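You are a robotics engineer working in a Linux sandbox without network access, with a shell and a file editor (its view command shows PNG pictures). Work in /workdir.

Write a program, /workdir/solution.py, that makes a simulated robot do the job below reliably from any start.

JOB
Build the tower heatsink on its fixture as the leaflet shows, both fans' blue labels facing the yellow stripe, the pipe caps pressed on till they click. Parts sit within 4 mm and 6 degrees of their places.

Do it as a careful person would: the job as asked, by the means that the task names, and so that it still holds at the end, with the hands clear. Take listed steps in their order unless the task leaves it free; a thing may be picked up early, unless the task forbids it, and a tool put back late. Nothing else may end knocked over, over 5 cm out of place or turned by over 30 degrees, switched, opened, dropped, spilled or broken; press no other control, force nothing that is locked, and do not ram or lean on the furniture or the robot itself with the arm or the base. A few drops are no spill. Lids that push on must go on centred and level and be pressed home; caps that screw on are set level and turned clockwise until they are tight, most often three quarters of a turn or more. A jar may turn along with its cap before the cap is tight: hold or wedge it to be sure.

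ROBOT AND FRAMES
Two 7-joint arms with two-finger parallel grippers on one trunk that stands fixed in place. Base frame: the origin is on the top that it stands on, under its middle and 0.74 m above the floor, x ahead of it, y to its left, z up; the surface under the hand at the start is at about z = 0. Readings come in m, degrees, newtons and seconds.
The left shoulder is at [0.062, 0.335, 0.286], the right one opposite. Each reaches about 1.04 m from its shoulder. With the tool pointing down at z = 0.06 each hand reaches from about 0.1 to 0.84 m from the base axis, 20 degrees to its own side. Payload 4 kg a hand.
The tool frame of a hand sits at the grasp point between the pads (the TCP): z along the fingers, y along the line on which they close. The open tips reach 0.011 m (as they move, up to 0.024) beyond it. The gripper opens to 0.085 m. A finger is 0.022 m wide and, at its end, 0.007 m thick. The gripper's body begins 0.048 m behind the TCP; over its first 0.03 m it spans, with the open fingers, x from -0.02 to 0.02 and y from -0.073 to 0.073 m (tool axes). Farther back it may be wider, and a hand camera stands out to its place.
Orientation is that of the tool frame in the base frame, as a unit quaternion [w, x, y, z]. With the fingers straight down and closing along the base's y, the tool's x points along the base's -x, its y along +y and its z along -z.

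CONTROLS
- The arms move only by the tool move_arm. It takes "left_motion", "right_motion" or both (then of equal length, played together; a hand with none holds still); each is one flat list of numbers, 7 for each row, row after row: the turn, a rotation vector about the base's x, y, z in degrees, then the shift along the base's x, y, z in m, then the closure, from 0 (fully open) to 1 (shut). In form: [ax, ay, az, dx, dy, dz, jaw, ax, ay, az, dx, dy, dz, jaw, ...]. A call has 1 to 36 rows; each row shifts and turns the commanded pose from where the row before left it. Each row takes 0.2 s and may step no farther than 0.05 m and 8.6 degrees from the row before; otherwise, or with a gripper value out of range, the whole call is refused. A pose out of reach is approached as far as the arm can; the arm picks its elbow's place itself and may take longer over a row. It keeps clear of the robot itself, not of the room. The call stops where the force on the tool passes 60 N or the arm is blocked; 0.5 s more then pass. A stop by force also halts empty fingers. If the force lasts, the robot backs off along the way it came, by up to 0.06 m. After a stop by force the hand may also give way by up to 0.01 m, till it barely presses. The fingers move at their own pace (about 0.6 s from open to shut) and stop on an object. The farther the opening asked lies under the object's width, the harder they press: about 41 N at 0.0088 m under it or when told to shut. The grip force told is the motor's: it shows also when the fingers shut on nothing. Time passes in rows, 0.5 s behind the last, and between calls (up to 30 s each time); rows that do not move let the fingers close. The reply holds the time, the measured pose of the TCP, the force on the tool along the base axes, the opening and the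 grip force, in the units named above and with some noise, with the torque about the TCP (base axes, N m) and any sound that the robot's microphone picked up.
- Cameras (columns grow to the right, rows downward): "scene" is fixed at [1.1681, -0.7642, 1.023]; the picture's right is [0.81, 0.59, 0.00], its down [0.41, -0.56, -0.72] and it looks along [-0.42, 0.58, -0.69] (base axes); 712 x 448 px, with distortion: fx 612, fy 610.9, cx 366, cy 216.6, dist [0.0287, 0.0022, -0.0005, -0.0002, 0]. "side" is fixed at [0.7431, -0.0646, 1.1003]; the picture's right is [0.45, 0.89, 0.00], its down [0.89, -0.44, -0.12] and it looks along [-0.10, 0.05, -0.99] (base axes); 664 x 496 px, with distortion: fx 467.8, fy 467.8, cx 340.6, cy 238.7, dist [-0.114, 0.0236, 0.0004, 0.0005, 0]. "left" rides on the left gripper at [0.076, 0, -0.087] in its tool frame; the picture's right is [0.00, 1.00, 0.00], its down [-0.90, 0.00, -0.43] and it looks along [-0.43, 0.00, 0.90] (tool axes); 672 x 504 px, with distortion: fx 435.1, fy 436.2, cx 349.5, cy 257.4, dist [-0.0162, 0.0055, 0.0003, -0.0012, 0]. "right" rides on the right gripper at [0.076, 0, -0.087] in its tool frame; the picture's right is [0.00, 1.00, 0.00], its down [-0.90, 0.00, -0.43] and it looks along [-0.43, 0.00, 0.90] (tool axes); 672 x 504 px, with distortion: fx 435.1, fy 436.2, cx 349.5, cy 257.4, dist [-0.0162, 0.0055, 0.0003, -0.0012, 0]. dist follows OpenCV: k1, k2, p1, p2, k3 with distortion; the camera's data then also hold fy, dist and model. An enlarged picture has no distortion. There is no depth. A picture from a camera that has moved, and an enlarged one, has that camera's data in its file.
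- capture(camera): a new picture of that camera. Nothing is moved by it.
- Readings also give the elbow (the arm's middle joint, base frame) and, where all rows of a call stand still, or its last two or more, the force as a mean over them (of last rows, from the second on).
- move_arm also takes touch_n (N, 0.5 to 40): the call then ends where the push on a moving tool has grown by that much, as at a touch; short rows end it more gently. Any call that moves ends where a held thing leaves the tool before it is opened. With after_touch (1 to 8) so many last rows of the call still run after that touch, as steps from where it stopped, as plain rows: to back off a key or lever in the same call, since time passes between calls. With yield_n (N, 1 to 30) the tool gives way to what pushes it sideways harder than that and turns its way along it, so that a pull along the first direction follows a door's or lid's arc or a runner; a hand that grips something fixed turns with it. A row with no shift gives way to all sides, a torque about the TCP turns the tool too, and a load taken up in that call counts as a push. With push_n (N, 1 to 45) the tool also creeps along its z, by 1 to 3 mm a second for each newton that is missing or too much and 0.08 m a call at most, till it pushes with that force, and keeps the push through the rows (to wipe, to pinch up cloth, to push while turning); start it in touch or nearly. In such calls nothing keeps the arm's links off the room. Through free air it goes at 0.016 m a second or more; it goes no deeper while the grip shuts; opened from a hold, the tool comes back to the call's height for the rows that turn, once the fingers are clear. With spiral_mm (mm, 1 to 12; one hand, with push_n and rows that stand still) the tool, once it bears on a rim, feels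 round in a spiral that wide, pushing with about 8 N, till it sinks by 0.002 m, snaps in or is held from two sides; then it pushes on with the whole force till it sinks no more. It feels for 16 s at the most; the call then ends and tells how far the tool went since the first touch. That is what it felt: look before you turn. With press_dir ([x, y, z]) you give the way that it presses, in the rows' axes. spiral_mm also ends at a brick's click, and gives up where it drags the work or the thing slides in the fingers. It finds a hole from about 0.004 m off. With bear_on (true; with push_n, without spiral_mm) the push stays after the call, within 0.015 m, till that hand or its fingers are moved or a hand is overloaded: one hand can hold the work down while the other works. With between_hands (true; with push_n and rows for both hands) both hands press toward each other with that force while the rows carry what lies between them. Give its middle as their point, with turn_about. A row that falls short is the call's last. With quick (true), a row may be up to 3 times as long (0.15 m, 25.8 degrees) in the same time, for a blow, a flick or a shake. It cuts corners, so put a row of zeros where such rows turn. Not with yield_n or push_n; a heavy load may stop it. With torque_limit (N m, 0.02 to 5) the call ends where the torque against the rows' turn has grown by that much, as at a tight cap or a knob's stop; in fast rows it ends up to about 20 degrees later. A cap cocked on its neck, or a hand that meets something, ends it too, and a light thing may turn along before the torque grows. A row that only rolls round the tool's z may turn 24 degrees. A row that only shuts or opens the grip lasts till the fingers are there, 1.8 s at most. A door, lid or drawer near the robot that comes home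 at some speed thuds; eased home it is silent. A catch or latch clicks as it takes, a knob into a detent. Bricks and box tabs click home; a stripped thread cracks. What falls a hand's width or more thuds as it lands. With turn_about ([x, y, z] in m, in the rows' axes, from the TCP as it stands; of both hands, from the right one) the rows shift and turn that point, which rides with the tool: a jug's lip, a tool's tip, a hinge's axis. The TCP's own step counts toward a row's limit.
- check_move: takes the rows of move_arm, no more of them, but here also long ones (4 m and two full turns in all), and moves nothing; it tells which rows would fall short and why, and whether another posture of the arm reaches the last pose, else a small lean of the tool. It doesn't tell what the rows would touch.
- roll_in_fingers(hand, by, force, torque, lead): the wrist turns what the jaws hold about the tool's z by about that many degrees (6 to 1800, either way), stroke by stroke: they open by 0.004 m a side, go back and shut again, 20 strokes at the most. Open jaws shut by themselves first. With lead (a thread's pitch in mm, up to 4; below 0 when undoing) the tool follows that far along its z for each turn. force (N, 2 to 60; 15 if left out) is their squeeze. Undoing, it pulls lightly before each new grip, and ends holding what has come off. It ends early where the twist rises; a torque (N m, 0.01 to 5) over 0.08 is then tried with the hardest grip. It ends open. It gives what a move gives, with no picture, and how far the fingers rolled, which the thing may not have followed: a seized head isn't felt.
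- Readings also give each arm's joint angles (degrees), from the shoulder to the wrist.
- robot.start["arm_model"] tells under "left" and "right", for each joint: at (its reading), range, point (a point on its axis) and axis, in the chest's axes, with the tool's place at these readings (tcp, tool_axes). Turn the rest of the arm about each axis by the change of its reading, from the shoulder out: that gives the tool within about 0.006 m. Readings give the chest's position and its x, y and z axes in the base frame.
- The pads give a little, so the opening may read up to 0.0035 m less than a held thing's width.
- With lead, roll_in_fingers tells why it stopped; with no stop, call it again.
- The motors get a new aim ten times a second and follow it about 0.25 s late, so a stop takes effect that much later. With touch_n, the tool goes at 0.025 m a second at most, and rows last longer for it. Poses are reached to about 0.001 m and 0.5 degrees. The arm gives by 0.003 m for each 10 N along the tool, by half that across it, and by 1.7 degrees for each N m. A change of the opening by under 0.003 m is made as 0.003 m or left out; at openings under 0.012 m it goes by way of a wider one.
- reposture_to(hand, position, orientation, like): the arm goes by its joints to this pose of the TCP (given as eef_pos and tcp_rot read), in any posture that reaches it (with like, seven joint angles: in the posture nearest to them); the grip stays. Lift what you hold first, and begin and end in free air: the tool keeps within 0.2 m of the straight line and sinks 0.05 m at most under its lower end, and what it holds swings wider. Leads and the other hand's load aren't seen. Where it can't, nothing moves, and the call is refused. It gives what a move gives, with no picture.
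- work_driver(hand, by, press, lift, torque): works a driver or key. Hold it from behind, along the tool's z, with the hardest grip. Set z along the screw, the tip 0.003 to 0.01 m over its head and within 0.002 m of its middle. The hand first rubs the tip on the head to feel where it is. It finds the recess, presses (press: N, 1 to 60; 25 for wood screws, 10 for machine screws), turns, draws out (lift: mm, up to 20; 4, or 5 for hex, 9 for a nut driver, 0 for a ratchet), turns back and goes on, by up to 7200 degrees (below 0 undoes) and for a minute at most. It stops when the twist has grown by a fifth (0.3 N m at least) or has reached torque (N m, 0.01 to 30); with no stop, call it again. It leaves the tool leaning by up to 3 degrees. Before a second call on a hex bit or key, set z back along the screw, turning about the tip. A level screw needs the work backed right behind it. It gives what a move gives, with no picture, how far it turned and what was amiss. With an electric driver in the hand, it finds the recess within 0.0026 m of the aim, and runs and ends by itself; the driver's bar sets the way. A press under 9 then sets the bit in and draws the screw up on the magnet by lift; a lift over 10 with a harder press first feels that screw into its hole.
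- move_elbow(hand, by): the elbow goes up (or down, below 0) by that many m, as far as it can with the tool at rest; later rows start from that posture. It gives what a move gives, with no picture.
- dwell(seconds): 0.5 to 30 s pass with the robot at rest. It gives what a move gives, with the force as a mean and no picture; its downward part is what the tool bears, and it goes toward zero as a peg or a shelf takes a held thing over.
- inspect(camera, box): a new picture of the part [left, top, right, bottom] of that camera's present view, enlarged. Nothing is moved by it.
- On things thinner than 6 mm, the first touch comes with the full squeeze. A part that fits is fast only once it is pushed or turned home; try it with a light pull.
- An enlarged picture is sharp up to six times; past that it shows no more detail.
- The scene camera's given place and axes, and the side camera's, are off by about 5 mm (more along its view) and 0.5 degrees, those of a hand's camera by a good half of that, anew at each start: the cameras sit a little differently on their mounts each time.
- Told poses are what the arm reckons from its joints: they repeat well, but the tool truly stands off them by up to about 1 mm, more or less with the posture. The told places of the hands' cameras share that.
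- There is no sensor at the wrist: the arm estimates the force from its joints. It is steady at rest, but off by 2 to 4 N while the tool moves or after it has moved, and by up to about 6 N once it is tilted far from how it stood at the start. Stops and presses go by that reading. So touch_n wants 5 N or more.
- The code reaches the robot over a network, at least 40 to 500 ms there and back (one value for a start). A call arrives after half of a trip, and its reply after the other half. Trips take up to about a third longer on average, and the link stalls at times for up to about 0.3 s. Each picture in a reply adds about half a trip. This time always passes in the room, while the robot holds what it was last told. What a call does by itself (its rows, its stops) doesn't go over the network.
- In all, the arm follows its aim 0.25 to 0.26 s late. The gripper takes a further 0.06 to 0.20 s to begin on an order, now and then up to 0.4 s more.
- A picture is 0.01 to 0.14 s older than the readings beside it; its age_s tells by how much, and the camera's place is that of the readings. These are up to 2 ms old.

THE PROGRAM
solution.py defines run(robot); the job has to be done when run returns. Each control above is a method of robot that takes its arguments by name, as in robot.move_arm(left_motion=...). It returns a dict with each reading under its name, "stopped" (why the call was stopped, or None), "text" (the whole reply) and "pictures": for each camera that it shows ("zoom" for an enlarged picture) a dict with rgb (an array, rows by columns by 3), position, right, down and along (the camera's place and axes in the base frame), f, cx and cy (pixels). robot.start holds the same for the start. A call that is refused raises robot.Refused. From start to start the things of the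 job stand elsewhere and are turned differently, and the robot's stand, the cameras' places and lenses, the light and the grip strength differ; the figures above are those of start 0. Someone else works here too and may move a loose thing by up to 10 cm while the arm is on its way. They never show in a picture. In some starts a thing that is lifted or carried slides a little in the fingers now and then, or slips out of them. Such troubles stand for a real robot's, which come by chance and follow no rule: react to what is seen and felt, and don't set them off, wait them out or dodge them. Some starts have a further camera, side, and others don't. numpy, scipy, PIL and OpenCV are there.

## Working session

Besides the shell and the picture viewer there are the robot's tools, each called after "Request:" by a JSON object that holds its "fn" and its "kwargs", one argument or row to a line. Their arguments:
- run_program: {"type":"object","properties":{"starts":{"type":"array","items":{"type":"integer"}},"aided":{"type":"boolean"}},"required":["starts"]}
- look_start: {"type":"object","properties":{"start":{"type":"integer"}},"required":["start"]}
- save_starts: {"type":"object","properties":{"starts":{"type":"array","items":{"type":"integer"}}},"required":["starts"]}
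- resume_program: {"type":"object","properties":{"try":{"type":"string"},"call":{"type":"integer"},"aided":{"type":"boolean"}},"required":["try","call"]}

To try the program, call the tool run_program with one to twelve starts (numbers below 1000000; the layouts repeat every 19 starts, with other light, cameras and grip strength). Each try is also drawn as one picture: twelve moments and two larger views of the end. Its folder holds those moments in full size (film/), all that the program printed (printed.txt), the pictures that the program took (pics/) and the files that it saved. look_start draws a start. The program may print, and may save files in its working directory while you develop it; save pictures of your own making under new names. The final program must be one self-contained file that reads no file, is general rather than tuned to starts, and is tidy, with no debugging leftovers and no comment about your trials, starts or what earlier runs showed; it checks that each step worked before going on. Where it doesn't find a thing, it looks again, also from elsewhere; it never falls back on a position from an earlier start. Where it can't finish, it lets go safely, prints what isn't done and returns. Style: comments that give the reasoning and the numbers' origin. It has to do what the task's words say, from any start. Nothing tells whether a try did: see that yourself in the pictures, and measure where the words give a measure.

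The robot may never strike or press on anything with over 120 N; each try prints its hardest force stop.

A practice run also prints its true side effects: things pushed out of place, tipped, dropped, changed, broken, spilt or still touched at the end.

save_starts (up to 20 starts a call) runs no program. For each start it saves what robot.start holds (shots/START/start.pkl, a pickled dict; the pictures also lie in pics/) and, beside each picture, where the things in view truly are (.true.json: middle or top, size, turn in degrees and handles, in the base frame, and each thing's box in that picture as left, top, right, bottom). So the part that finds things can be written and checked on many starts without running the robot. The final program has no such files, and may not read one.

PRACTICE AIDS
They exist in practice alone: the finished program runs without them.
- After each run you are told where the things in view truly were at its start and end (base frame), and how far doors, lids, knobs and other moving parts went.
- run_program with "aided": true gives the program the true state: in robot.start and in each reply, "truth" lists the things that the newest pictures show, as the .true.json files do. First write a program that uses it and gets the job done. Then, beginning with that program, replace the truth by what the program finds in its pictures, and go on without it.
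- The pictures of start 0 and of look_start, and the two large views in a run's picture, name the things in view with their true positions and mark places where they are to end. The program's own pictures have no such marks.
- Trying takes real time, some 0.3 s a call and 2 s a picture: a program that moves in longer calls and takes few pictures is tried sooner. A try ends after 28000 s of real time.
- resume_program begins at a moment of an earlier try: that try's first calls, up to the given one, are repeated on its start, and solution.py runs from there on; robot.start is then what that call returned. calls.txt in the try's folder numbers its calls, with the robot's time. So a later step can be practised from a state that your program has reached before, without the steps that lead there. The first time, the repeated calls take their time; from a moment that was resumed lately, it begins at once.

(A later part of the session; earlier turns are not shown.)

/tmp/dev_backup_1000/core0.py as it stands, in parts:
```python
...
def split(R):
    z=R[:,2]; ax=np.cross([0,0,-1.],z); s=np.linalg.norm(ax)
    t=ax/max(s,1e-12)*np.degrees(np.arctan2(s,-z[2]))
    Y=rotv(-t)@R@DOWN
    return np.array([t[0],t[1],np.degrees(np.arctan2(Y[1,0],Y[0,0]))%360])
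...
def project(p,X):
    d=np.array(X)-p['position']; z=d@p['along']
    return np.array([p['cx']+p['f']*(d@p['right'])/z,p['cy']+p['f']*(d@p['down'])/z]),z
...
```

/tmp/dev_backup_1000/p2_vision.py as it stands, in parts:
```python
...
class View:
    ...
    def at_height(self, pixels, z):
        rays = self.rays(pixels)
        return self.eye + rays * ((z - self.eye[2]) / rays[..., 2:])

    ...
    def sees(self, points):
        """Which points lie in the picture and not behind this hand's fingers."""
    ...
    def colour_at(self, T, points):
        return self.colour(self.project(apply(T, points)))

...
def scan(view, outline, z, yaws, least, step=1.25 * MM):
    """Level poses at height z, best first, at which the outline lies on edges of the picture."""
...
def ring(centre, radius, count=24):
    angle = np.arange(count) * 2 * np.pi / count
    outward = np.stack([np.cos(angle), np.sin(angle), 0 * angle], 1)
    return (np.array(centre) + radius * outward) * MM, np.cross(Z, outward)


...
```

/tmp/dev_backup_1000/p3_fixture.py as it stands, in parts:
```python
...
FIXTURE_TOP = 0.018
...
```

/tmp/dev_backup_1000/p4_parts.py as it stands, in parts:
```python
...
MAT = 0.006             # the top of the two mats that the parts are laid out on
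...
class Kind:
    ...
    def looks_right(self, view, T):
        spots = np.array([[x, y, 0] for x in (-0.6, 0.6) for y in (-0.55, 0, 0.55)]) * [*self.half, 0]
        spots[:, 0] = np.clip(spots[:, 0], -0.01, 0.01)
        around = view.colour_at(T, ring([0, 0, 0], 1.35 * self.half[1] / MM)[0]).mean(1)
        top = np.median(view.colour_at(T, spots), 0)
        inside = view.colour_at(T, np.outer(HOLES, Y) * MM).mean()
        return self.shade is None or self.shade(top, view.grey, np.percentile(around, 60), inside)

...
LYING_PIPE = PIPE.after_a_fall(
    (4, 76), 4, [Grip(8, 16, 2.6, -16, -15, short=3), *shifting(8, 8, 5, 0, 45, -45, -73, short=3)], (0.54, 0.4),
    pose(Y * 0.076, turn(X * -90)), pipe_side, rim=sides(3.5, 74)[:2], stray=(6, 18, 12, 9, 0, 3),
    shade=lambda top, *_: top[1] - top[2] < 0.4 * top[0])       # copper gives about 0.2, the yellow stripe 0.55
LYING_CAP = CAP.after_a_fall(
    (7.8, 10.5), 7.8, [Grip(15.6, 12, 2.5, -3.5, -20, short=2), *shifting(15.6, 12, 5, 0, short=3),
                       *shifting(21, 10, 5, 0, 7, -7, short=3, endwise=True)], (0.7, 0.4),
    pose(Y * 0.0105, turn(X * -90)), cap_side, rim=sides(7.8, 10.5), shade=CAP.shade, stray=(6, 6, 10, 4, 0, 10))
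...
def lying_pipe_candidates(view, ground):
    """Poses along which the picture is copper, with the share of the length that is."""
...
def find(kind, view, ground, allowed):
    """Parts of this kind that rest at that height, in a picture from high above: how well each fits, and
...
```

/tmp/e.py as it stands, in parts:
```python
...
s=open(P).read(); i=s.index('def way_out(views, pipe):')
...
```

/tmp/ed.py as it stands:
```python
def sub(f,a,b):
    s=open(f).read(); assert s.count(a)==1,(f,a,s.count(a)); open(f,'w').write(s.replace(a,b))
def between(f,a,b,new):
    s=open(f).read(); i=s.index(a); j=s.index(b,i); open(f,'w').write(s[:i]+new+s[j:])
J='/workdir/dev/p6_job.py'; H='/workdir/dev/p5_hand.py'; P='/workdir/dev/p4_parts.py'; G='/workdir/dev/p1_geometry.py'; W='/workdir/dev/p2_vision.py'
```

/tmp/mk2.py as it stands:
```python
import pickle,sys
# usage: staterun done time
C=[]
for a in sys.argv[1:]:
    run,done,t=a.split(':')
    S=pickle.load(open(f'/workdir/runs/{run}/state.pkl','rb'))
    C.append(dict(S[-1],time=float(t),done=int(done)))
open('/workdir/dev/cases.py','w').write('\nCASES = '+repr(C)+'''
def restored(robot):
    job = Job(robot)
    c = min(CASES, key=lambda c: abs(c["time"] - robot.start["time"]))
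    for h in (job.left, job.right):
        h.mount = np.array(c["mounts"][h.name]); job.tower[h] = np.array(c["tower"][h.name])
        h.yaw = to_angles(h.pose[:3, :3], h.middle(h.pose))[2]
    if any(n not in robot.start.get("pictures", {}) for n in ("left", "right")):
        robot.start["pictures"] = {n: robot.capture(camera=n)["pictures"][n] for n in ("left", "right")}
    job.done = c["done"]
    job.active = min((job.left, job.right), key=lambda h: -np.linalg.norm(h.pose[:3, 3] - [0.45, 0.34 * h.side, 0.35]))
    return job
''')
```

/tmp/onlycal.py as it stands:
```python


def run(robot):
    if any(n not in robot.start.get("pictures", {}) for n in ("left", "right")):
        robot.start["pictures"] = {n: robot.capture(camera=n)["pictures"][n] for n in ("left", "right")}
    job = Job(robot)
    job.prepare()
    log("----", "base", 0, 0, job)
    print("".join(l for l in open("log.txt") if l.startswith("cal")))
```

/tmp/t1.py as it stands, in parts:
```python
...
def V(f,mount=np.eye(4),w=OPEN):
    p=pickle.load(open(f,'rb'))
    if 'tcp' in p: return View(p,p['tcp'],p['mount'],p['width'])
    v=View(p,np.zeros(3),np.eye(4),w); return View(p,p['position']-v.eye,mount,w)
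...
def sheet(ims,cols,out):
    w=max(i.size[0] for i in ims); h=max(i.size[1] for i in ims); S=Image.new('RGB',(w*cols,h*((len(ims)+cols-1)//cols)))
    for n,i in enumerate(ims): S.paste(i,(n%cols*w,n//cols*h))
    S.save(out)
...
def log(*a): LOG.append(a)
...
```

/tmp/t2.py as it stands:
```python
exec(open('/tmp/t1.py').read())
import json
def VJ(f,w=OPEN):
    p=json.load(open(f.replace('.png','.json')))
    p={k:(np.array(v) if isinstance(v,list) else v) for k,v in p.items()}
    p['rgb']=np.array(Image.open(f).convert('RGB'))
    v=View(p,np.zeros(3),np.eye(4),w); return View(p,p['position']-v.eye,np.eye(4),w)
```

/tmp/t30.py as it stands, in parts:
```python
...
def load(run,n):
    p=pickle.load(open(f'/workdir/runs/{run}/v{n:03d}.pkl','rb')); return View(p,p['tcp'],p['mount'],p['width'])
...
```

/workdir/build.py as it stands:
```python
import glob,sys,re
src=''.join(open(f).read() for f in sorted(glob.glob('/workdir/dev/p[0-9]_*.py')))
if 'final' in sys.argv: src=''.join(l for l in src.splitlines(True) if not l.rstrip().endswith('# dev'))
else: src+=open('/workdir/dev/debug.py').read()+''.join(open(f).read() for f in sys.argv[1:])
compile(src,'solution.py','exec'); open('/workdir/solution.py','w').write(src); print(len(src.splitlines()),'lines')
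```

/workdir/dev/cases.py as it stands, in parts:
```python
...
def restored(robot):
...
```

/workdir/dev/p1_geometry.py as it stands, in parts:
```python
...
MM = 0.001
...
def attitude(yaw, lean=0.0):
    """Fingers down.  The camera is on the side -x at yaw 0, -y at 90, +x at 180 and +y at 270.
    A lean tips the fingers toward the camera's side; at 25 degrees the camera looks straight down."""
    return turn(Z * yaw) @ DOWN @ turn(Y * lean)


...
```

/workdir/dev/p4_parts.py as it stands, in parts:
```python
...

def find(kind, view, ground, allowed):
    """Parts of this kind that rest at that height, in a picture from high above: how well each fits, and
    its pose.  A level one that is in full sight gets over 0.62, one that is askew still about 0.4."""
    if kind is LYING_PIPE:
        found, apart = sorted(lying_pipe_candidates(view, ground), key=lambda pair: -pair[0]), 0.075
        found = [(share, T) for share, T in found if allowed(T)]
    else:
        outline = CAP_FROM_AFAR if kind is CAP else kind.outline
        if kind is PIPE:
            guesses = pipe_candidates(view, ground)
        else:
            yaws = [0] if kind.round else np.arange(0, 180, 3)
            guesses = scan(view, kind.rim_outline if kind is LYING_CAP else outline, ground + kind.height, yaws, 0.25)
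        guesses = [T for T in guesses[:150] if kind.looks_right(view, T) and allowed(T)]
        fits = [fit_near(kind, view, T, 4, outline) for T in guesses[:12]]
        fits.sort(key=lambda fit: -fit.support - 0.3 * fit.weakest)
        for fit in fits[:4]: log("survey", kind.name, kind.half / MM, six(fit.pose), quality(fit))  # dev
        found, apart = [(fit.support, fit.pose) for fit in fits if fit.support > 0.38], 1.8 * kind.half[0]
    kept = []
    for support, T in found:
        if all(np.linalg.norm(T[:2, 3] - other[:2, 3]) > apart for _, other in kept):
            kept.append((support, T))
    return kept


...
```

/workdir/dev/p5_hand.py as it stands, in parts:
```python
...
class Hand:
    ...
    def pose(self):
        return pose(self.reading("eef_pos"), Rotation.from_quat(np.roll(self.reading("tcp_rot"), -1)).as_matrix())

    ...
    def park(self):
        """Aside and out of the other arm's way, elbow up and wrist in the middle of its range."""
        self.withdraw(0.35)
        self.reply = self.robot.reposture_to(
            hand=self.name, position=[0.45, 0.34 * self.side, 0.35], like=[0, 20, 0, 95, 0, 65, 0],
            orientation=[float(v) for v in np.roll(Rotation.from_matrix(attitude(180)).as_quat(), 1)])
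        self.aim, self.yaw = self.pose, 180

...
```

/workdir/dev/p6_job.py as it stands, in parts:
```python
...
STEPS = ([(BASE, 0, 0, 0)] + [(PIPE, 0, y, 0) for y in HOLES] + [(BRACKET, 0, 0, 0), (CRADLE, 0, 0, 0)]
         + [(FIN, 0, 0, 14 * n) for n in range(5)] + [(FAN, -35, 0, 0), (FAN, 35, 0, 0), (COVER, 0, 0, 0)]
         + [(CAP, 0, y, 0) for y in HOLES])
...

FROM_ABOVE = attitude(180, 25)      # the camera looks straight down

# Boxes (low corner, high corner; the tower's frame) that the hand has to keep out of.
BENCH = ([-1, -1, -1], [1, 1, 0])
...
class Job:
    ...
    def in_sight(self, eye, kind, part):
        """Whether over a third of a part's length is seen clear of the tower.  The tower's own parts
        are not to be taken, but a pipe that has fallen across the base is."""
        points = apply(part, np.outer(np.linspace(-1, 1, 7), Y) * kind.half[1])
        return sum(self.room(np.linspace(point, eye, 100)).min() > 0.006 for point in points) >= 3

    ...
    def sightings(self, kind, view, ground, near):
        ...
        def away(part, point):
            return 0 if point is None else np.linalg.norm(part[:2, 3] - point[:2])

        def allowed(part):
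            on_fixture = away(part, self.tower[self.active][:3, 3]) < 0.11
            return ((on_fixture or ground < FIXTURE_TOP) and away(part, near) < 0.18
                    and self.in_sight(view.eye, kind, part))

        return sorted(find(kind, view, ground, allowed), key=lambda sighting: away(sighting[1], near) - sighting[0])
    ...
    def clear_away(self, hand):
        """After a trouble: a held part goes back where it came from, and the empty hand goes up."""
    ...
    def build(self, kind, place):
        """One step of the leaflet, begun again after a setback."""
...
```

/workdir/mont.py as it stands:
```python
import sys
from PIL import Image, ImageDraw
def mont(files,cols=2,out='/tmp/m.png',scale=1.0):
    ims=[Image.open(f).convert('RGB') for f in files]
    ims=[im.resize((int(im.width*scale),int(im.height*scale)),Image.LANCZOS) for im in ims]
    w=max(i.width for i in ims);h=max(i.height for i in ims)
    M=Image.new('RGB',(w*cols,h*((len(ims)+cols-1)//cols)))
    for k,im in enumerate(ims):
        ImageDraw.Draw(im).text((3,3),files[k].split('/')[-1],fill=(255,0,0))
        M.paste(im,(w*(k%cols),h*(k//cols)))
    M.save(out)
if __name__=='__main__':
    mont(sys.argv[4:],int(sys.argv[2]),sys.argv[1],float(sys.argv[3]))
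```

```bash
cd /workdir && cat > /tmp/a2.py <<'EOF'
exec(open('/tmp/t2.py').read())
import re
cases=[]
for f in glob.glob('/workdir/runs/*/log.txt'):
    d=os.path.dirname(f); prev=0
    for l in open(f):
        if l.startswith('askew pipe cap True'):
            m=re.match(r'askew pipe cap True \[(.*?)\] \d \[(.*?)\] q ([\d.]+)/[\d.]+ #(\d+)',l)
            if not m or float(m[3])<0.7: continue
            P=np.array(m[2].split(),float)[:3]/1e3; N=int(m[4])
            # earlier full pictures from high above
            got=0
            for n in range(N,max(0,N-90),-1):
                pf=f'{d}/v{n:03d}.pkl'
                if not os.path.exists(pf): continue
                p=pickle.load(open(pf,'rb'))
                if p.get('dist') is not None and p['position'][2]>0.4:
                    v=V(pf)
                    if v.sees(P[None])[0]:
                        cases.append((pf,P)); got+=1
                    break
for n,px in ((601,(371,128)),(676,(522,186)),(754,(481,8)),(837,(238,88))):
    f=f'/workdir/runs/093_start173/pics/{n}_right.png'
    cases.append((f,VJ(f).at_height(np.array(px,float),MAT+0.0078)))
pickle.dump(cases,open('/tmp/lyingcaps.pkl','wb'))
ims=[]
for f,P in cases:
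    v=VJ(f) if f.endswith('png') else V(f)
    u=v.project(P[None])[0]
    I=Image.fromarray(v.rgb.astype(np.uint8)).crop((int(u[0])-40,int(u[1])-40,int(u[0])+40,int(u[1])+40)).resize((200,200),Image.BICUBIC); ims.append(I)
    print(f,P*1e3)
sheet(ims,6,'/tmp/s.png')
EOF
python3 /tmp/a2.py
```

```text
/workdir/runs/073_start108/v045.pkl [ 552.9 -354.5   13.4]
/workdir/runs/073_start108/v100.pkl [354.2 -51.3   7.3]
/workdir/runs/073_start108/v128.pkl [354.  -49.7   7.4]
/workdir/runs/082_start120/v004.pkl [539.5 -34.9 153.5]
/workdir/runs/026_start14/v196.pkl [ 595.9 -478.3    7.8]
/workdir/runs/022_start13/v001.pkl [ 415.3 -246.8   41.2]
/workdir/runs/022_start13/v001.pkl [ 606.2 -299.8   12.6]
/workdir/runs/021_start6/v001.pkl [ 461.4 -219.6   13.2]
/workdir/runs/021_start6/v001.pkl [ 564.1 -298.1   12.6]
/workdir/runs/065_start108/v199.pkl [ 553.  -354.6   13.6]
/workdir/runs/034_start16/v168.pkl [ 648.4 -441.8    7.8]
/workdir/runs/034_start16/v189.pkl [ 652.  -443.5    7.4]
/workdir/runs/034_start7/v167.pkl [ 618.8 -375.    13.8]
/workdir/runs/020_start13/v001.pkl [ 415.4 -246.9   40.9]
/workdir/runs/093_start173/pics/601_right.png [ 631.88 -363.38   13.8 ]
/workdir/runs/093_start173/pics/676_right.png [ 632.99 -363.78   13.8 ]
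/workdir/runs/093_start173/pics/754_right.png [ 630.88 -364.17   13.8 ]
/workdir/runs/093_start173/pics/837_right.png [ 632.2  -361.43   13.8 ]
```

View /tmp/s.png

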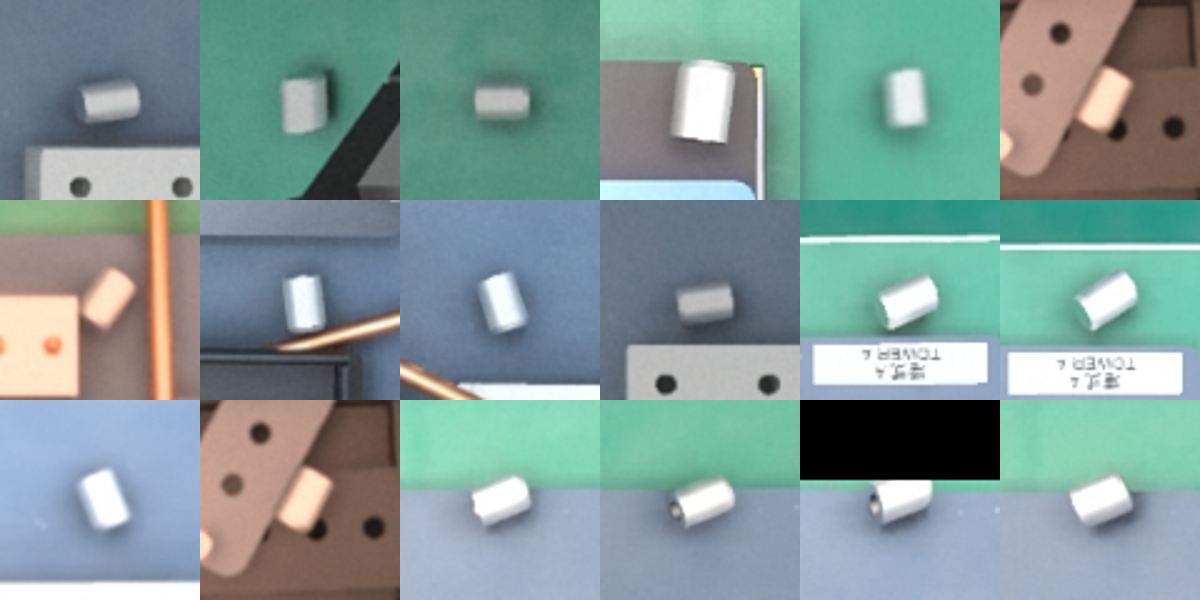

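```bash
cd /workdir && cat > /tmp/a3.py <<'EOF'
exec(open('/tmp/t2.py').read())
cases=pickle.load(open('/tmp/lyingcaps.pkl','rb'))
def stands_out(kind,view,T,q=85):
    top=view.colour_at(T,np.outer([-0.55,0,0.55],Y)*kind.half[1]).min(1).mean()
    around=view.colour_at(T,ring([0,0,0],1.6*kind.half[1]/MM)[0]).min(1)
    return (top-np.percentile(around,q))/(top+1)
for f,P in cases:
    v=VJ(f) if f.endswith('png') else V(f)
    ground=MAT if P[2]<0.1 else P[2]-0.0078
    Pz=v.at_height(v.project(P[None])[0],ground+0.0078)
    hit=lambda T: np.linalg.norm(T[:2,3]-Pz[:2])<0.008
    rank=lambda L:([i for i,T in enumerate(L) if hit(T)]+[-1])[0]
    K=LYING_CAP
    cur=sorted(find(K,v,ground,lambda T:True),key=lambda s:-s[0])
    g=scan(v,K.rim_outline,ground+K.height,np.arange(0,180,3),0.25)
    ok=[T for T in g[:150] if K.looks_right(v,T)]
    so=sorted(ok,key=lambda T:-stands_out(K,v,T))
    new=sorted(cur,key=lambda s:-s[0]-max(0,stands_out(K,v,s[1])))
    t=[s for s in cur if hit(s[1])]
    print(f[14:],'now',rank([T for _,T in cur]),'| scan',rank(ok),'| standout',rank(so),'| mixed',rank([T for _,T in new]),'| true',[(round(s,2),round(stands_out(K,v,T),2)) for s,T in t],'others',[round(stands_out(K,v,T),2) for s,T in new if not hit(T)][:5])
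EOF
python3 /tmp/a3.py | sed 's/np.float[0-9]*//g'
```

```text
073_start108/v045.pkl now 3 | scan 3 | standout 1 | mixed 1 | true [((0.58), (0.51))] others [(0.45), (0.33), (0.41), (0.26), (0.2)]
073_start108/v100.pkl now 7 | scan 6 | standout 0 | mixed 2 | true [((0.46), (0.55))] others [(0.39), (0.32), (0.27), (0.2), (0.18)]
073_start108/v128.pkl now 5 | scan 0 | standout 0 | mixed 0 | true [((0.51), (0.49))] others [(0.53), (0.32), (0.31), (0.29), (0.03)]
082_start120/v004.pkl now 0 | scan 0 | standout 0 | mixed 0 | true [((0.62), (0.44))] others [(0.29), (0.27), (-0.2), (-0.12), (-0.19)]
026_start14/v196.pkl now -1 | scan 0 | standout 0 | mixed -1 | true [] others [(0.3), (0.26), (-0.09), (0.23), (0.13)]
022_start13/v001.pkl now 1 | scan 0 | standout 2 | mixed 1 | true [((0.64), (0.3))] others [(0.26), (0.2), (0.27), (0.21), (0.09)]
022_start13/v001.pkl now 5 | scan 3 | standout 0 | mixed 4 | true [((0.49), (0.21))] others [(0.26), (0.3), (0.2), (0.27), (0.09)]
021_start6/v001.pkl now 9 | scan 1 | standout 5 | mixed 4 | true [((0.5), (0.43))] others [(0.39), (0.55), (0.45), (0.31), (0.19)]
021_start6/v001.pkl now 7 | scan 3 | standout 2 | mixed 1 | true [((0.53), (0.55))] others [(0.39), (0.45), (0.31), (0.43), (0.19)]
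065_start108/v199.pkl now 3 | scan 2 | standout 0 | mixed 1 | true [((0.58), (0.42))] others [(0.39), (0.37), (0.31), (0.21), (-0.09)]
034_start16/v168.pkl now 4 | scan 1 | standout 0 | mixed 1 | true [((0.58), (0.47))] others [(0.34), (0.32), (0.16), (-0.06), (0.21)]
034_start16/v189.pkl now 3 | scan 0 | standout 0 | mixed 1 | true [((0.57), (0.52))] others [(0.34), (0.23), (0.17), (-0.03), (-0.0)]
034_start7/v167.pkl now 2 | scan 0 | standout 0 | mixed 0 | true [((0.57), (0.41))] others [(0.26), (0.21), (0.31), (0.31), (-0.0)]
020_start13/v001.pkl now 1 | scan 0 | standout 3 | mixed 1 | true [((0.63), (0.3))] others [(0.26), (0.27), (0.19), (0.33), (0.07)]
093_start173/pics/601_right.png now 8 | scan 1 | standout 0 | mixed 1 | true [((0.44), (0.39))] others [(0.26), (0.23), (0.24), (-0.03), (-0.52)]
093_start173/pics/676_right.png now 6 | scan 4 | standout 1 | mixed 0 | true [((0.52), (0.5))] others [(0.34), (0.23), (0.2), (0.2), (0.19)]
093_start173/pics/754_right.png now -1 | scan 19 | standout 10 | mixed -1 | true [] others [(0.35), (0.4), (0.35), (0.07), (0.14)]
093_start173/pics/837_right.png now 4 | scan 0 | standout 0 | mixed 1 | true [((0.52), (0.41))] others [(0.28), (0.21), (-0.01), (0.02), (0.0)]
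```

```bash
cd /workdir && ls runs | grep -E "start(157|111)"; ls runs/059_start157/pics/*.png | awk -F/ '{print $4}' | grep -v zoom | tr '\n' ' '; python3 mont.py /tmp/m157.png 3 0.66 $(ls runs/059_start157/pics/*.png | grep -v zoom | tail -8) $(ls runs/044_start111/pics/*.png | grep -v zoom | tail -7 | head -1)
```

```text
044_start111
046_start111
059_start157
060_start157
075_start111
076_start111
000_left.png 000_right.png 000_scene.png 000_side.png 010_left.png 063_right.png 090_right.png 103_right.png 1063_left.png 1121_left.png 126_right.png 147_right.png 170_right.png 181_right.png 205_right.png 222_right.png 251_left.png 362_left.png 417_right.png 439_right.png 551_right.png 648_right.png 765_right.png 814_right.png 922_right.png 
```

View /tmp/m157.png

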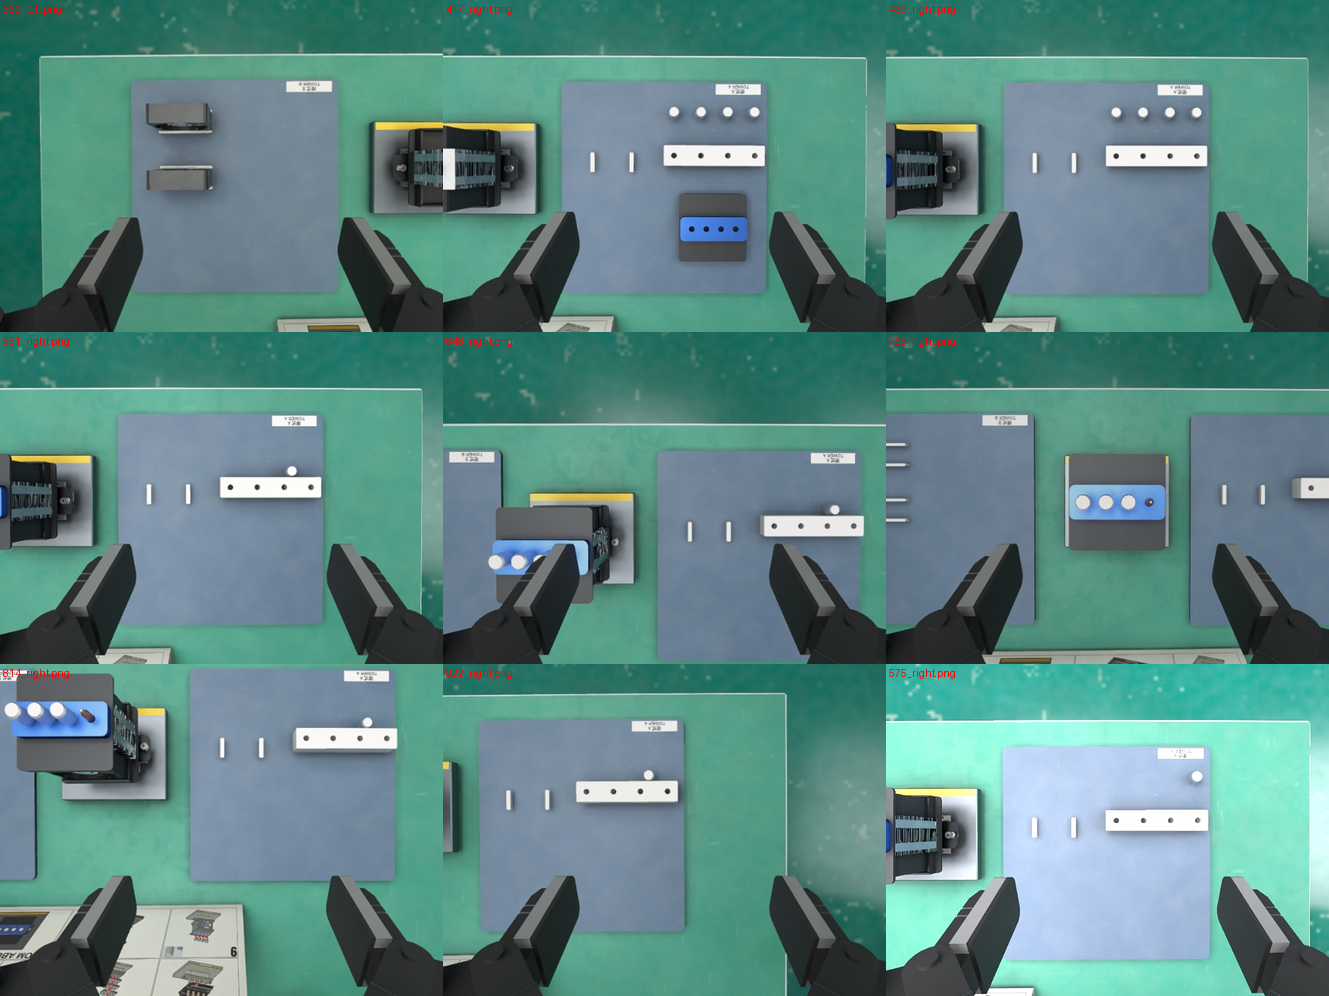

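```bash
cd /workdir && cp -r dev /tmp/dev_backup_1130 && python3 - <<'EOF'
exec(open('/tmp/ed.py').read())
sub(P,'''def find(kind, view, ground, allowed):
    """Parts of this kind that rest at that height, in a picture from high above: how well each fits, and
    its pose.  A level one that is in full sight gets over 0.62, one that is askew still about 0.4."""
    if kind is LYING_PIPE:
        found, apart = sorted(lying_pipe_candidates(view, ground), key=lambda pair: -pair[0]), 0.075
        found = [(share, T) for share, T in found if allowed(T)]
    else:
''','''def stands_out(view, cap):
    """By what share a lying cap is whiter than nearly all round it."""
    top = view.colour_at(cap, np.outer([-6, 0, 6], Y) * MM).min(1).mean()
    around = view.colour_at(cap, ring([0, 0, 0], 17)[0]).min(1)
    return 1 - np.percentile(around, 85) / (top + 1)


def find(kind, view, ground, allowed):
    """Parts of this kind that rest at that height, in a picture from high above: how well each fits, and
    its pose.  A level one that is in full sight gets over 0.62, one that is askew still about 0.4."""
    apart = 0.075 if kind is LYING_PIPE else 1.8 * kind.half[0]
    if kind is LYING_PIPE:
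        found = [(share, T) for share, T in lying_pipe_candidates(view, ground) if allowed(T)]
        found.sort(key=lambda pair: -pair[0])
    elif kind is LYING_CAP:     # from afar its rounded sides fit the outline worse than the lettering on the mats does
        guesses = scan(view, kind.rim_outline, ground + kind.height, np.arange(0, 180, 3), 0.25)
        guesses = [T for T in guesses[:150] if kind.looks_right(view, T) and allowed(T)]
        found = sorted(((stands_out(view, T), T) for T in guesses[:12]), key=lambda pair: -pair[0])
    else:
''')
sub(P,'''            guesses = scan(view, kind.rim_outline if kind is LYING_CAP else outline, ground + kind.height, yaws, 0.25)
''','''            guesses = scan(view, outline, ground + kind.height, yaws, 0.25)
''')
sub(P,'''        found, apart = [(fit.support, fit.pose) for fit in fits if fit.support > 0.38], 1.8 * kind.half[0]
''','''        found = [(fit.support, fit.pose) for fit in fits if fit.support > 0.38]
''')
sub(J,'''            return ((on_fixture or ground < FIXTURE_TOP) and away(part, near) < 0.18
                    and self.in_sight(view.eye, kind, part))
''','''            in_reach = min(away(part, hand.shoulder) for hand in self.tower) < REACH
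            return ((on_fixture or ground < FIXTURE_TOP) and in_reach and away(part, near) < 0.18
                    and self.in_sight(view.eye, kind, part))
''')
sub(J,'''FROM_ABOVE = attitude(180, 25)      # the camera looks straight down
''','''FROM_ABOVE = attitude(180, 25)      # the camera looks straight down
REACH = 0.75                        # from under a shoulder, with the tool pointing down; farther off is the floor
''')
EOF
cat > /tmp/a4.py <<'EOF'
exec(open('/tmp/t2.py').read())
cases=pickle.load(open('/tmp/lyingcaps.pkl','rb'))
for f,P in cases:
    v=VJ(f) if f.endswith('png') else V(f)
    ground=MAT if P[2]<0.1 else P[2]-0.0078
    Pz=v.at_height(v.project(P[None])[0],ground+0.0078)
    hit=lambda T: np.linalg.norm(T[:2,3]-Pz[:2])<0.008
    ok=lambda T: min(np.linalg.norm(T[:2,3]-[0.062,s*0.335]) for s in (1,-1))<0.75
    F=find(LYING_CAP,v,ground,ok)
    print(f[14:],([i for i,(s,T) in enumerate(F) if hit(T)]+[-1])[0],[round(float(s),2) for s,T in F][:6])
EOF
python3 /tmp/a4.py; python3 build.py /tmp/onlycal.py
```

```text
073_start108/v045.pkl 1 [0.57, 0.51, 0.44, 0.43, 0.37, 0.35]
073_start108/v100.pkl 0 [0.55, 0.41, 0.36, 0.24, 0.22, 0.14]
073_start108/v128.pkl 0 [0.5, 0.45, 0.35, 0.31, 0.3, 0.24]
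082_start120/v004.pkl 0 [0.4, 0.3, 0.25, 0.24, 0.02, 0.02]
026_start14/v196.pkl 0 [0.59, 0.32, 0.27, 0.26, 0.19, 0.09]
022_start13/v001.pkl 1 [0.33, 0.31, 0.28, 0.27, 0.23, 0.22]
022_start13/v001.pkl 0 [0.33, 0.31, 0.28, 0.27, 0.23, 0.22]
021_start6/v001.pkl 1 [0.55, 0.44, 0.43, 0.43, 0.37, 0.23]
021_start6/v001.pkl 0 [0.55, 0.44, 0.43, 0.43, 0.37, 0.23]
065_start108/v199.pkl 0 [0.47, 0.37, 0.36, 0.3, 0.25, 0.15]
034_start16/v168.pkl 0 [0.49, 0.3, 0.29, 0.23, 0.17, 0.11]
034_start16/v189.pkl 0 [0.52, 0.32, 0.25, 0.23, 0.06, 0.0]
034_start7/v167.pkl 0 [0.4, 0.32, 0.24, 0.22, 0.12, 0.1]
020_start13/v001.pkl 1 [0.33, 0.31, 0.28, 0.28, 0.24, 0.21]
093_start173/pics/601_right.png 0 [0.41, 0.24, 0.23, 0.2, 0.07, 0.01]
093_start173/pics/676_right.png 0 [0.48, 0.46, 0.41, 0.38, 0.33, 0.31]
093_start173/pics/754_right.png -1 [0.35, 0.35, 0.32, 0.3, 0.24, 0.1]
093_start173/pics/837_right.png 0 [0.41, 0.29, 0.28, 0.06, 0.0, 0.0]
1659 lines
```

Request:
{"fn": "resume_program", "kwargs": {
  "try": "093_start173",
  "call": 1
}}

```text
start 173: the program ran to its end; ended at 129 s after 48 calls; force stops 0; side effects: none; picture: runs/095_start173/film.png
truly, at the start (base frame, m): base block middle [0.585, -0.245, 0.018], turned 90.0 degrees; spring bracket middle [0.51, -0.245, 0.021], turned 90.0 degrees; fan cradle middle [0.395, -0.24, 0.021], turned 90.0 degrees; tower fan middle [0.57, 0.3, 0.046], turned 90.0 degrees; tower fan middle [0.485, 0.3, 0.046], turned 90.0 degrees; fin pack middle [0.581, 0.14, 0.013], turned 90.0 degrees; fin pack middle [0.507, 0.14, 0.013], turned 90.0 degrees; fin pack middle [0.433, 0.14, 0.013], turned 90.0 degrees; fin pack middle [0.359, 0.14, 0.013], turned 90.0 degrees; fin pack middle [0.385, 0.3, 0.013],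 turned 90.0 degrees; top cover middle [0.41, -0.4, 0.015], turned 90.0 degrees; short heat pipe middle [0.52, -0.46, 0.082], turned 90.0 degrees; short heat pipe middle [0.52, -0.42, 0.082], turned 90.0 degrees; short heat pipe middle [0.52, -0.38, 0.082], turned 90.0 degrees; short heat pipe middle [0.52, -0.34, 0.082], turned 90.0 degrees; pipe cap middle [0.585, -0.46, 0.017], turned 90.0 degrees
truly, at the end (base frame, m): base block middle [0.585, -0.245, 0.018], turned 90.0 degrees; spring bracket middle [0.51, -0.245, 0.021], turned 90.0 degrees; fan cradle middle [0.395, -0.24, 0.021], turned 90.0 degrees; tower fan middle [0.57, 0.3, 0.046], turned 90.0 degrees; tower fan middle [0.485, 0.3, 0.046], turned 90.0 degrees; fin pack middle [0.581, 0.14, 0.013], turned 90.0 degrees; fin pack middle [0.507, 0.14, 0.013], turned 90.0 degrees; fin pack middle [0.433, 0.14, 0.013], turned 90.0 degrees; fin pack middle [0.359, 0.14, 0.013], turned 90.0 degrees; fin pack middle [0.385, 0.3, 0.013], turned 90.0 degrees; top cover middle [0.41, -0.4, 0.015], turned 90.0 degrees; short heat pipe middle [0.52, -0.46, 0.082], turned 90.0 degrees; short heat pipe middle [0.52, -0.42, 0.082], turned 90.0 degrees; short heat pipe middle [0.52, -0.38, 0.082], turned 90.0 degrees; short heat pipe middle [0.52, -0.34, 0.082], turned 90.0 degrees; pipe cap middle [0.585, -0.46, 0.017], turned 90.0 degrees
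cal left 6 [ 1.2 -2.1 -5.1  0.1  0.1 -0.2] [500.  -50.8  17.8   0.    0.    0. ] 0.206
cal right 6 [-3.1  1.8  0.1  0.1 -0.2 -0.1] [500.3 -50.1  18.2   0.    0.    0.1] 0.09
```

```bash
cd /workdir && sed -n 531p runs/093_start173/calls.txt && python3 /tmp/mk2.py 095_start173:18:1440 && cat > /tmp/step.py <<'EOF'


def run(robot):
    job = restored(robot)
    try:
        for kind, *place in STEPS[job.done:job.done + 1]:
            log("----", kind.name, place, job.active.reply["time"], job)
            job.build(kind, np.array(place) * MM)
            job.done += 1
        print("step done")
    except Trouble as t:
        log("FAILED", t); print("FAILED", t)
    job.clear_away(job.active); job.active.park()
EOF
python3 build.py dev/cases.py /tmp/step.py
```

```text
531 1448.2 s inspect
1676 lines
```

Request:
{"fn": "resume_program", "kwargs": {
  "try": "093_start173",
  "call": 531
}}

```text
start 173: the program ran to its end; ended at 1670 s after 84 calls; force stops 0; side effects: none; picture: runs/096_start173/film.png
truly, at the start (base frame, m): base block middle [0.585, -0.245, 0.018], turned 90.0 degrees; spring bracket middle [0.51, -0.245, 0.021], turned 90.0 degrees; fan cradle middle [0.395, -0.24, 0.021], turned 90.0 degrees; tower fan middle [0.57, 0.3, 0.046], turned 90.0 degrees; tower fan middle [0.485, 0.3, 0.046], turned 90.0 degrees; fin pack middle [0.581, 0.14, 0.013], turned 90.0 degrees; fin pack middle [0.507, 0.14, 0.013], turned 90.0 degrees; fin pack middle [0.433, 0.14, 0.013], turned 90.0 degrees; fin pack middle [0.359, 0.14, 0.013], turned 90.0 degrees; fin pack middle [0.385, 0.3, 0.013], turned 90.0 degrees; top cover middle [0.41, -0.4, 0.015], turned 90.0 degrees; short heat pipe middle [0.52, -0.46, 0.082],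 turned 90.0 degrees; short heat pipe middle [0.52, -0.42, 0.082], turned 90.0 degrees; short heat pipe middle [0.52, -0.38, 0.082], turned 90.0 degrees; short heat pipe middle [0.52, -0.34, 0.082], turned 90.0 degrees; pipe cap middle [0.585, -0.46, 0.017], turned 90.0 degrees
truly, at the end (base frame, m): base block middle [0.5, -0.05, 0.03], turned 89.0 degrees; spring bracket middle [0.5, -0.05, 0.049], turned 89.0 degrees; fan cradle middle [0.5, -0.05, 0.06], turned 90.0 degrees; tower fan middle [0.535, -0.051, 0.102], turned 90.0 degrees; tower fan middle [0.465, -0.05, 0.102], turned 90.0 degrees; fin pack middle [0.5, -0.05, 0.121], turned 89.0 degrees; fin pack middle [0.5, -0.05, 0.079], turned 90.0 degrees; fin pack middle [0.5, -0.05, 0.107], turned 90.0 degrees; fin pack middle [0.5, -0.05, 0.093], turned 90.0 degrees; fin pack middle [0.5, -0.05, 0.135], turned 89.0 degrees; top cover middle [0.5, -0.05, 0.145], turned -91.0 degrees; short heat pipe middle [0.5, -0.061, 0.098], turned 101.0 degrees; short heat pipe middle [0.5, -0.083, 0.098], turned 101.0 degrees; short heat pipe middle [0.5, -0.017, 0.098], turned 101.0 degrees; short heat pipe middle [0.5, -0.039, 0.098], turned 101.0 degrees; pipe cap middle [0.5, -0.061, 0.166], turned 79.0 degrees
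step done
```

```bash
cd /workdir; grep -v "^      mv\|^press\|^survey" runs/096_start173/log.txt | cut -c1-170
```

```text
---- pipe cap [0, -33, 0] 1448.2
close pipe cap [ 631.4 -357.8   27.     0.     0.     0. ] q 0.70/0.80 #2
askew pipe cap False [ 624.4 -353.    27.     0.     0.     0. ] 3 [ 630.4 -361.3   19.3    0.     0.     0. ] q 0.47/0.37 #5
sift pipe cap [8. 8.] [ 563.5 -126.4   27.     0.     0.     0. ] [ 566.1 -113.    -1.9    0.     0.     0. ] q 0.30/0.10 #6
sift pipe cap [8. 8.] [ 622.3 -463.    27.     0.     0.     0. ] [ 610.8 -451.8   61.3    0.     0.     0. ] q 0.25/0.20 #7
sift pipe cap [8. 8.] [ 512.3 -331.    27.     0.     0.     0. ] [ 520.7 -341.3  -14.4    0.     0.     0. ] q 0.17/0.00 #8
sift pipe cap [8. 8.] [ 530.2 -331.    27.     0.     0.     0. ] [ 521.4 -342.1  -21.4    0.     0.     0. ] q 0.17/0.00 #9
sift pipe cap [8. 8.] [ 738.6 -129.3   27.     0.     0.     0. ] [ 749.9 -119.9    6.3    0.     0.     0. ] q 0.03/0.00 #10
sift pipe cap [ 7.8 10.5] [ 630.5 -357.5   13.8    0.     0.    21. ] [ 622.  -357.7   30.5    1.7  -10.3 -160. ] q 0.86/0.78 #11
sift pipe cap [ 7.8 10.5] [ 624.2 -413.8   13.8    0.     0.     3. ] [ 627.  -417.8   -0.4   -1.    23.2  174.7] q 0.59/0.17 #12
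sift pipe cap [ 7.8 10.5] [ 624.2 -463.8   13.8    0.     0.     0. ] [ 624.5 -462.5    9.3    0.2   -0.     0.3] q 0.52/0.17 #13
sift pipe cap [ 7.8 10.5] [ 551.7 -116.3   13.8    0.     0.     0. ] [ 552.8 -109.1   -4.8   -0.8   35.8 -175.9] q 0.52/0.06 #14
sift pipe cap [ 7.8 10.5] [ 439.2 -110.    13.8    0.     0.     0. ] [ 439.4 -118.8   15.4   -0.6  -31.3  174.2] q 0.39/0.00 #15
sift pipe cap [8. 8.] [ 500.  -277.3   27.     0.     0.     0. ] [ 499.6 -274.     1.2    0.     0.     0. ] q 0.31/0.00 #16
sift pipe cap [8. 8.] [ 521.5 -460.5   27.     0.     0.     0. ] [ 521.6 -465.1   13.8    0.     0.     0. ] q 0.34/0.00 #17
sift pipe cap [8. 8.] [ 521.5 -420.4   27.     0.     0.     0. ] [ 521.7 -425.1    4.8    0.     0.     0. ] q 0.25/0.00 #18
sift pipe cap [8. 8.] [ 521.2 -340.    27.     0.     0.     0. ] [ 521.3 -340.5   12.7    0.     0.     0. ] q 0.34/0.00 #19
sift pipe cap [8. 8.] [ 521.4 -380.2   27.     0.     0.     0. ] [ 521.6 -382.7    5.     0.     0.     0. ] q 0.29/0.00 #20
sift pipe cap [ 7.8 10.5] [ 550.  -122.2   25.8    0.     0.     0. ] [ 557.2 -131.    42.7   -0.7   30.7 -173.8] q 0.46/0.23 #21
sift pipe cap [ 7.8 10.5] [ 441.2 -116.    25.8    0.     0.     0. ] [ 441.3 -124.4   25.6    0.1   27.7 -177.8] q 0.34/0.06 #22
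sift pipe cap [8. 8.] [ 561.6 -133.1   39.     0.     0.     0. ] [ 564.4 -122.2   17.     0.     0.     0. ] q 0.35/0.20 #23
sift pipe cap [ 7.8 10.5] [ 485.2 -121.9  157.3    0.     0.     6. ] [ 500.5 -122.1  151.7    0.4   -5.9 -178.8] q 0.68/0.62 #24
sift pipe cap [ 7.8 10.5] [ 516.4 -125.7  157.3    0.     0.   177. ] [ 534.4 -125.9  154.     0.1    3.4  175.7] q 0.22/0.06 #25
sift pipe cap [8. 8.] [ 501.  -135.4  170.5    0.     0.     0. ] [ 511.9 -132.4  175.8    0.     0.     0. ] q 0.46/0.30 #26
sift pipe cap [8. 8.] [ 500.9 -154.7  170.5    0.     0.     0. ] [ 500.9 -152.3  125.     0.     0.     0. ] q 0.45/0.20 #27
sift pipe cap [8. 8.] [ 514.3 -131.1  170.5    0.     0.     0. ] [ 510.5 -115.7  181.1    0.     0.     0. ] q 0.75/1.00 #28
sift pipe cap [8. 8.] [ 487.5 -130.4  170.5    0.     0.     0. ] [ 490.2 -120.8  187.5    0.     0.     0. ] q 0.80/1.00 #29
askew pipe cap True [ 630.5 -357.5   13.8    0.     0.    21. ] 3 [ 629.3 -357.2   13.2    0.7   -2.1 -158.1] q 0.93/0.93 #32
close pipe cap [ 629.4 -357.    14.     0.7   -2.1 -158.3] q 0.90/0.95 #33
held pipe cap [-0.7 -0.3 -0.9 -0.2 -2.6  0. ] q 0.87/1.00 #34
entry False 5.5 [ 1.  -2.5  2.4]
seat True 1.5 [-0.2 -1.1  2.6] [-0.1 -0.   1.5  0.2  0.   0. ]
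on cap 0.4 0
seated pipe cap [-0.5 -0.2  0.   0.   0.   0. ] q 1.00/1.00 #35
```

```bash
cd /workdir && python3 build.py final && awk 'length>120' solution.py | wc -l; grep -nE "# dev|log\(|pickle|open\(|start [0-9]|trial|earlier run" solution.py; diff old/final_093.py solution.py; cp solution.py old/final_097.py; sed -n 1,40p solution.py
```

```text
1598 lines
0
494:    best = np.argmax(np.log(found + 1).sum(1))
810a811,817
> def stands_out(view, cap):
>     """By what share a lying cap is whiter than nearly all round it."""
>     top = view.colour_at(cap, np.outer([-6, 0, 6], Y) * MM).min(1).mean()
>     around = view.colour_at(cap, ring([0, 0, 0], 17)[0]).min(1)
>     return 1 - np.percentile(around, 85) / (top + 1)
> 
> 
813a821
>     apart = 0.075 if kind is LYING_PIPE else 1.8 * kind.half[0]
815,816c823,828
<         found, apart = sorted(lying_pipe_candidates(view, ground), key=lambda pair: -pair[0]), 0.075
<         found = [(share, T) for share, T in found if allowed(T)]
---
>         found = [(share, T) for share, T in lying_pipe_candidates(view, ground) if allowed(T)]
>         found.sort(key=lambda pair: -pair[0])
>     elif kind is LYING_CAP:     # from afar its rounded sides fit the outline worse than the lettering on the mats does
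>         guesses = scan(view, kind.rim_outline, ground + kind.height, np.arange(0, 180, 3), 0.25)
>         guesses = [T for T in guesses[:150] if kind.looks_right(view, T) and allowed(T)]
>         found = sorted(((stands_out(view, T), T) for T in guesses[:12]), key=lambda pair: -pair[0])
823c835
<             guesses = scan(view, kind.rim_outline if kind is LYING_CAP else outline, ground + kind.height, yaws, 0.25)
---
>             guesses = scan(view, outline, ground + kind.height, yaws, 0.25)
827c839
<         found, apart = [(fit.support, fit.pose) for fit in fits if fit.support > 0.38], 1.8 * kind.half[0]
---
>         found = [(fit.support, fit.pose) for fit in fits if fit.support > 0.38]
1086a1099
> REACH = 0.75                        # from under a shoulder, with the tool pointing down; farther off is the floor
1212c1225,1226
<             return ((on_fixture or ground < FIXTURE_TOP) and away(part, near) < 0.18
---
>             in_reach = min(away(part, hand.shoulder) for hand in self.tower) < REACH
>             return ((on_fixture or ground < FIXTURE_TOP) and in_reach and away(part, near) < 0.18
"""Builds the tower heatsink on its fixture.

The order is the leaflet's: base block, four heat pipes, spring bracket, fan cradle, five fin packs,
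two fans (labels toward the yellow stripe), top cover, and four pipe caps pressed on till they click.

The holes leave only about 0.4 mm round the pipes, so each hand's camera is first calibrated on the
fixture.  Then every part goes through the same steps: it is found from above, measured from close by,
taken, measured again in the fingers, lowered to its seat by touch, and looked at in its place.
All measuring is done by fitting a part's known outline to the edges in a picture.  A part that has
been moved or has slipped is searched for again, and stood up if it has fallen over.
"""

import copy
from collections import defaultdict

import numpy as np
from scipy import fft, ndimage, optimize
from scipy.spatial.transform import Rotation

MM = 0.001
X, Y, Z = np.eye(3)

# ------------------------------------------------------------------ poses
# A pose is a 4 x 4 matrix.  Angles are in degrees and lengths in m, unless marked as mm.

DOWN = np.diag([-1.0, 1.0, -1.0])       # the tool's axes with the fingers straight down


def turn(vector):
    return Rotation.from_rotvec(vector, degrees=True).as_matrix()


def turn_vector(matrix):
    return Rotation.from_matrix(matrix).as_rotvec(degrees=True)


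def unit(v):
    return v / np.maximum(np.linalg.norm(v, axis=-1, keepdims=True), 1e-12)
```

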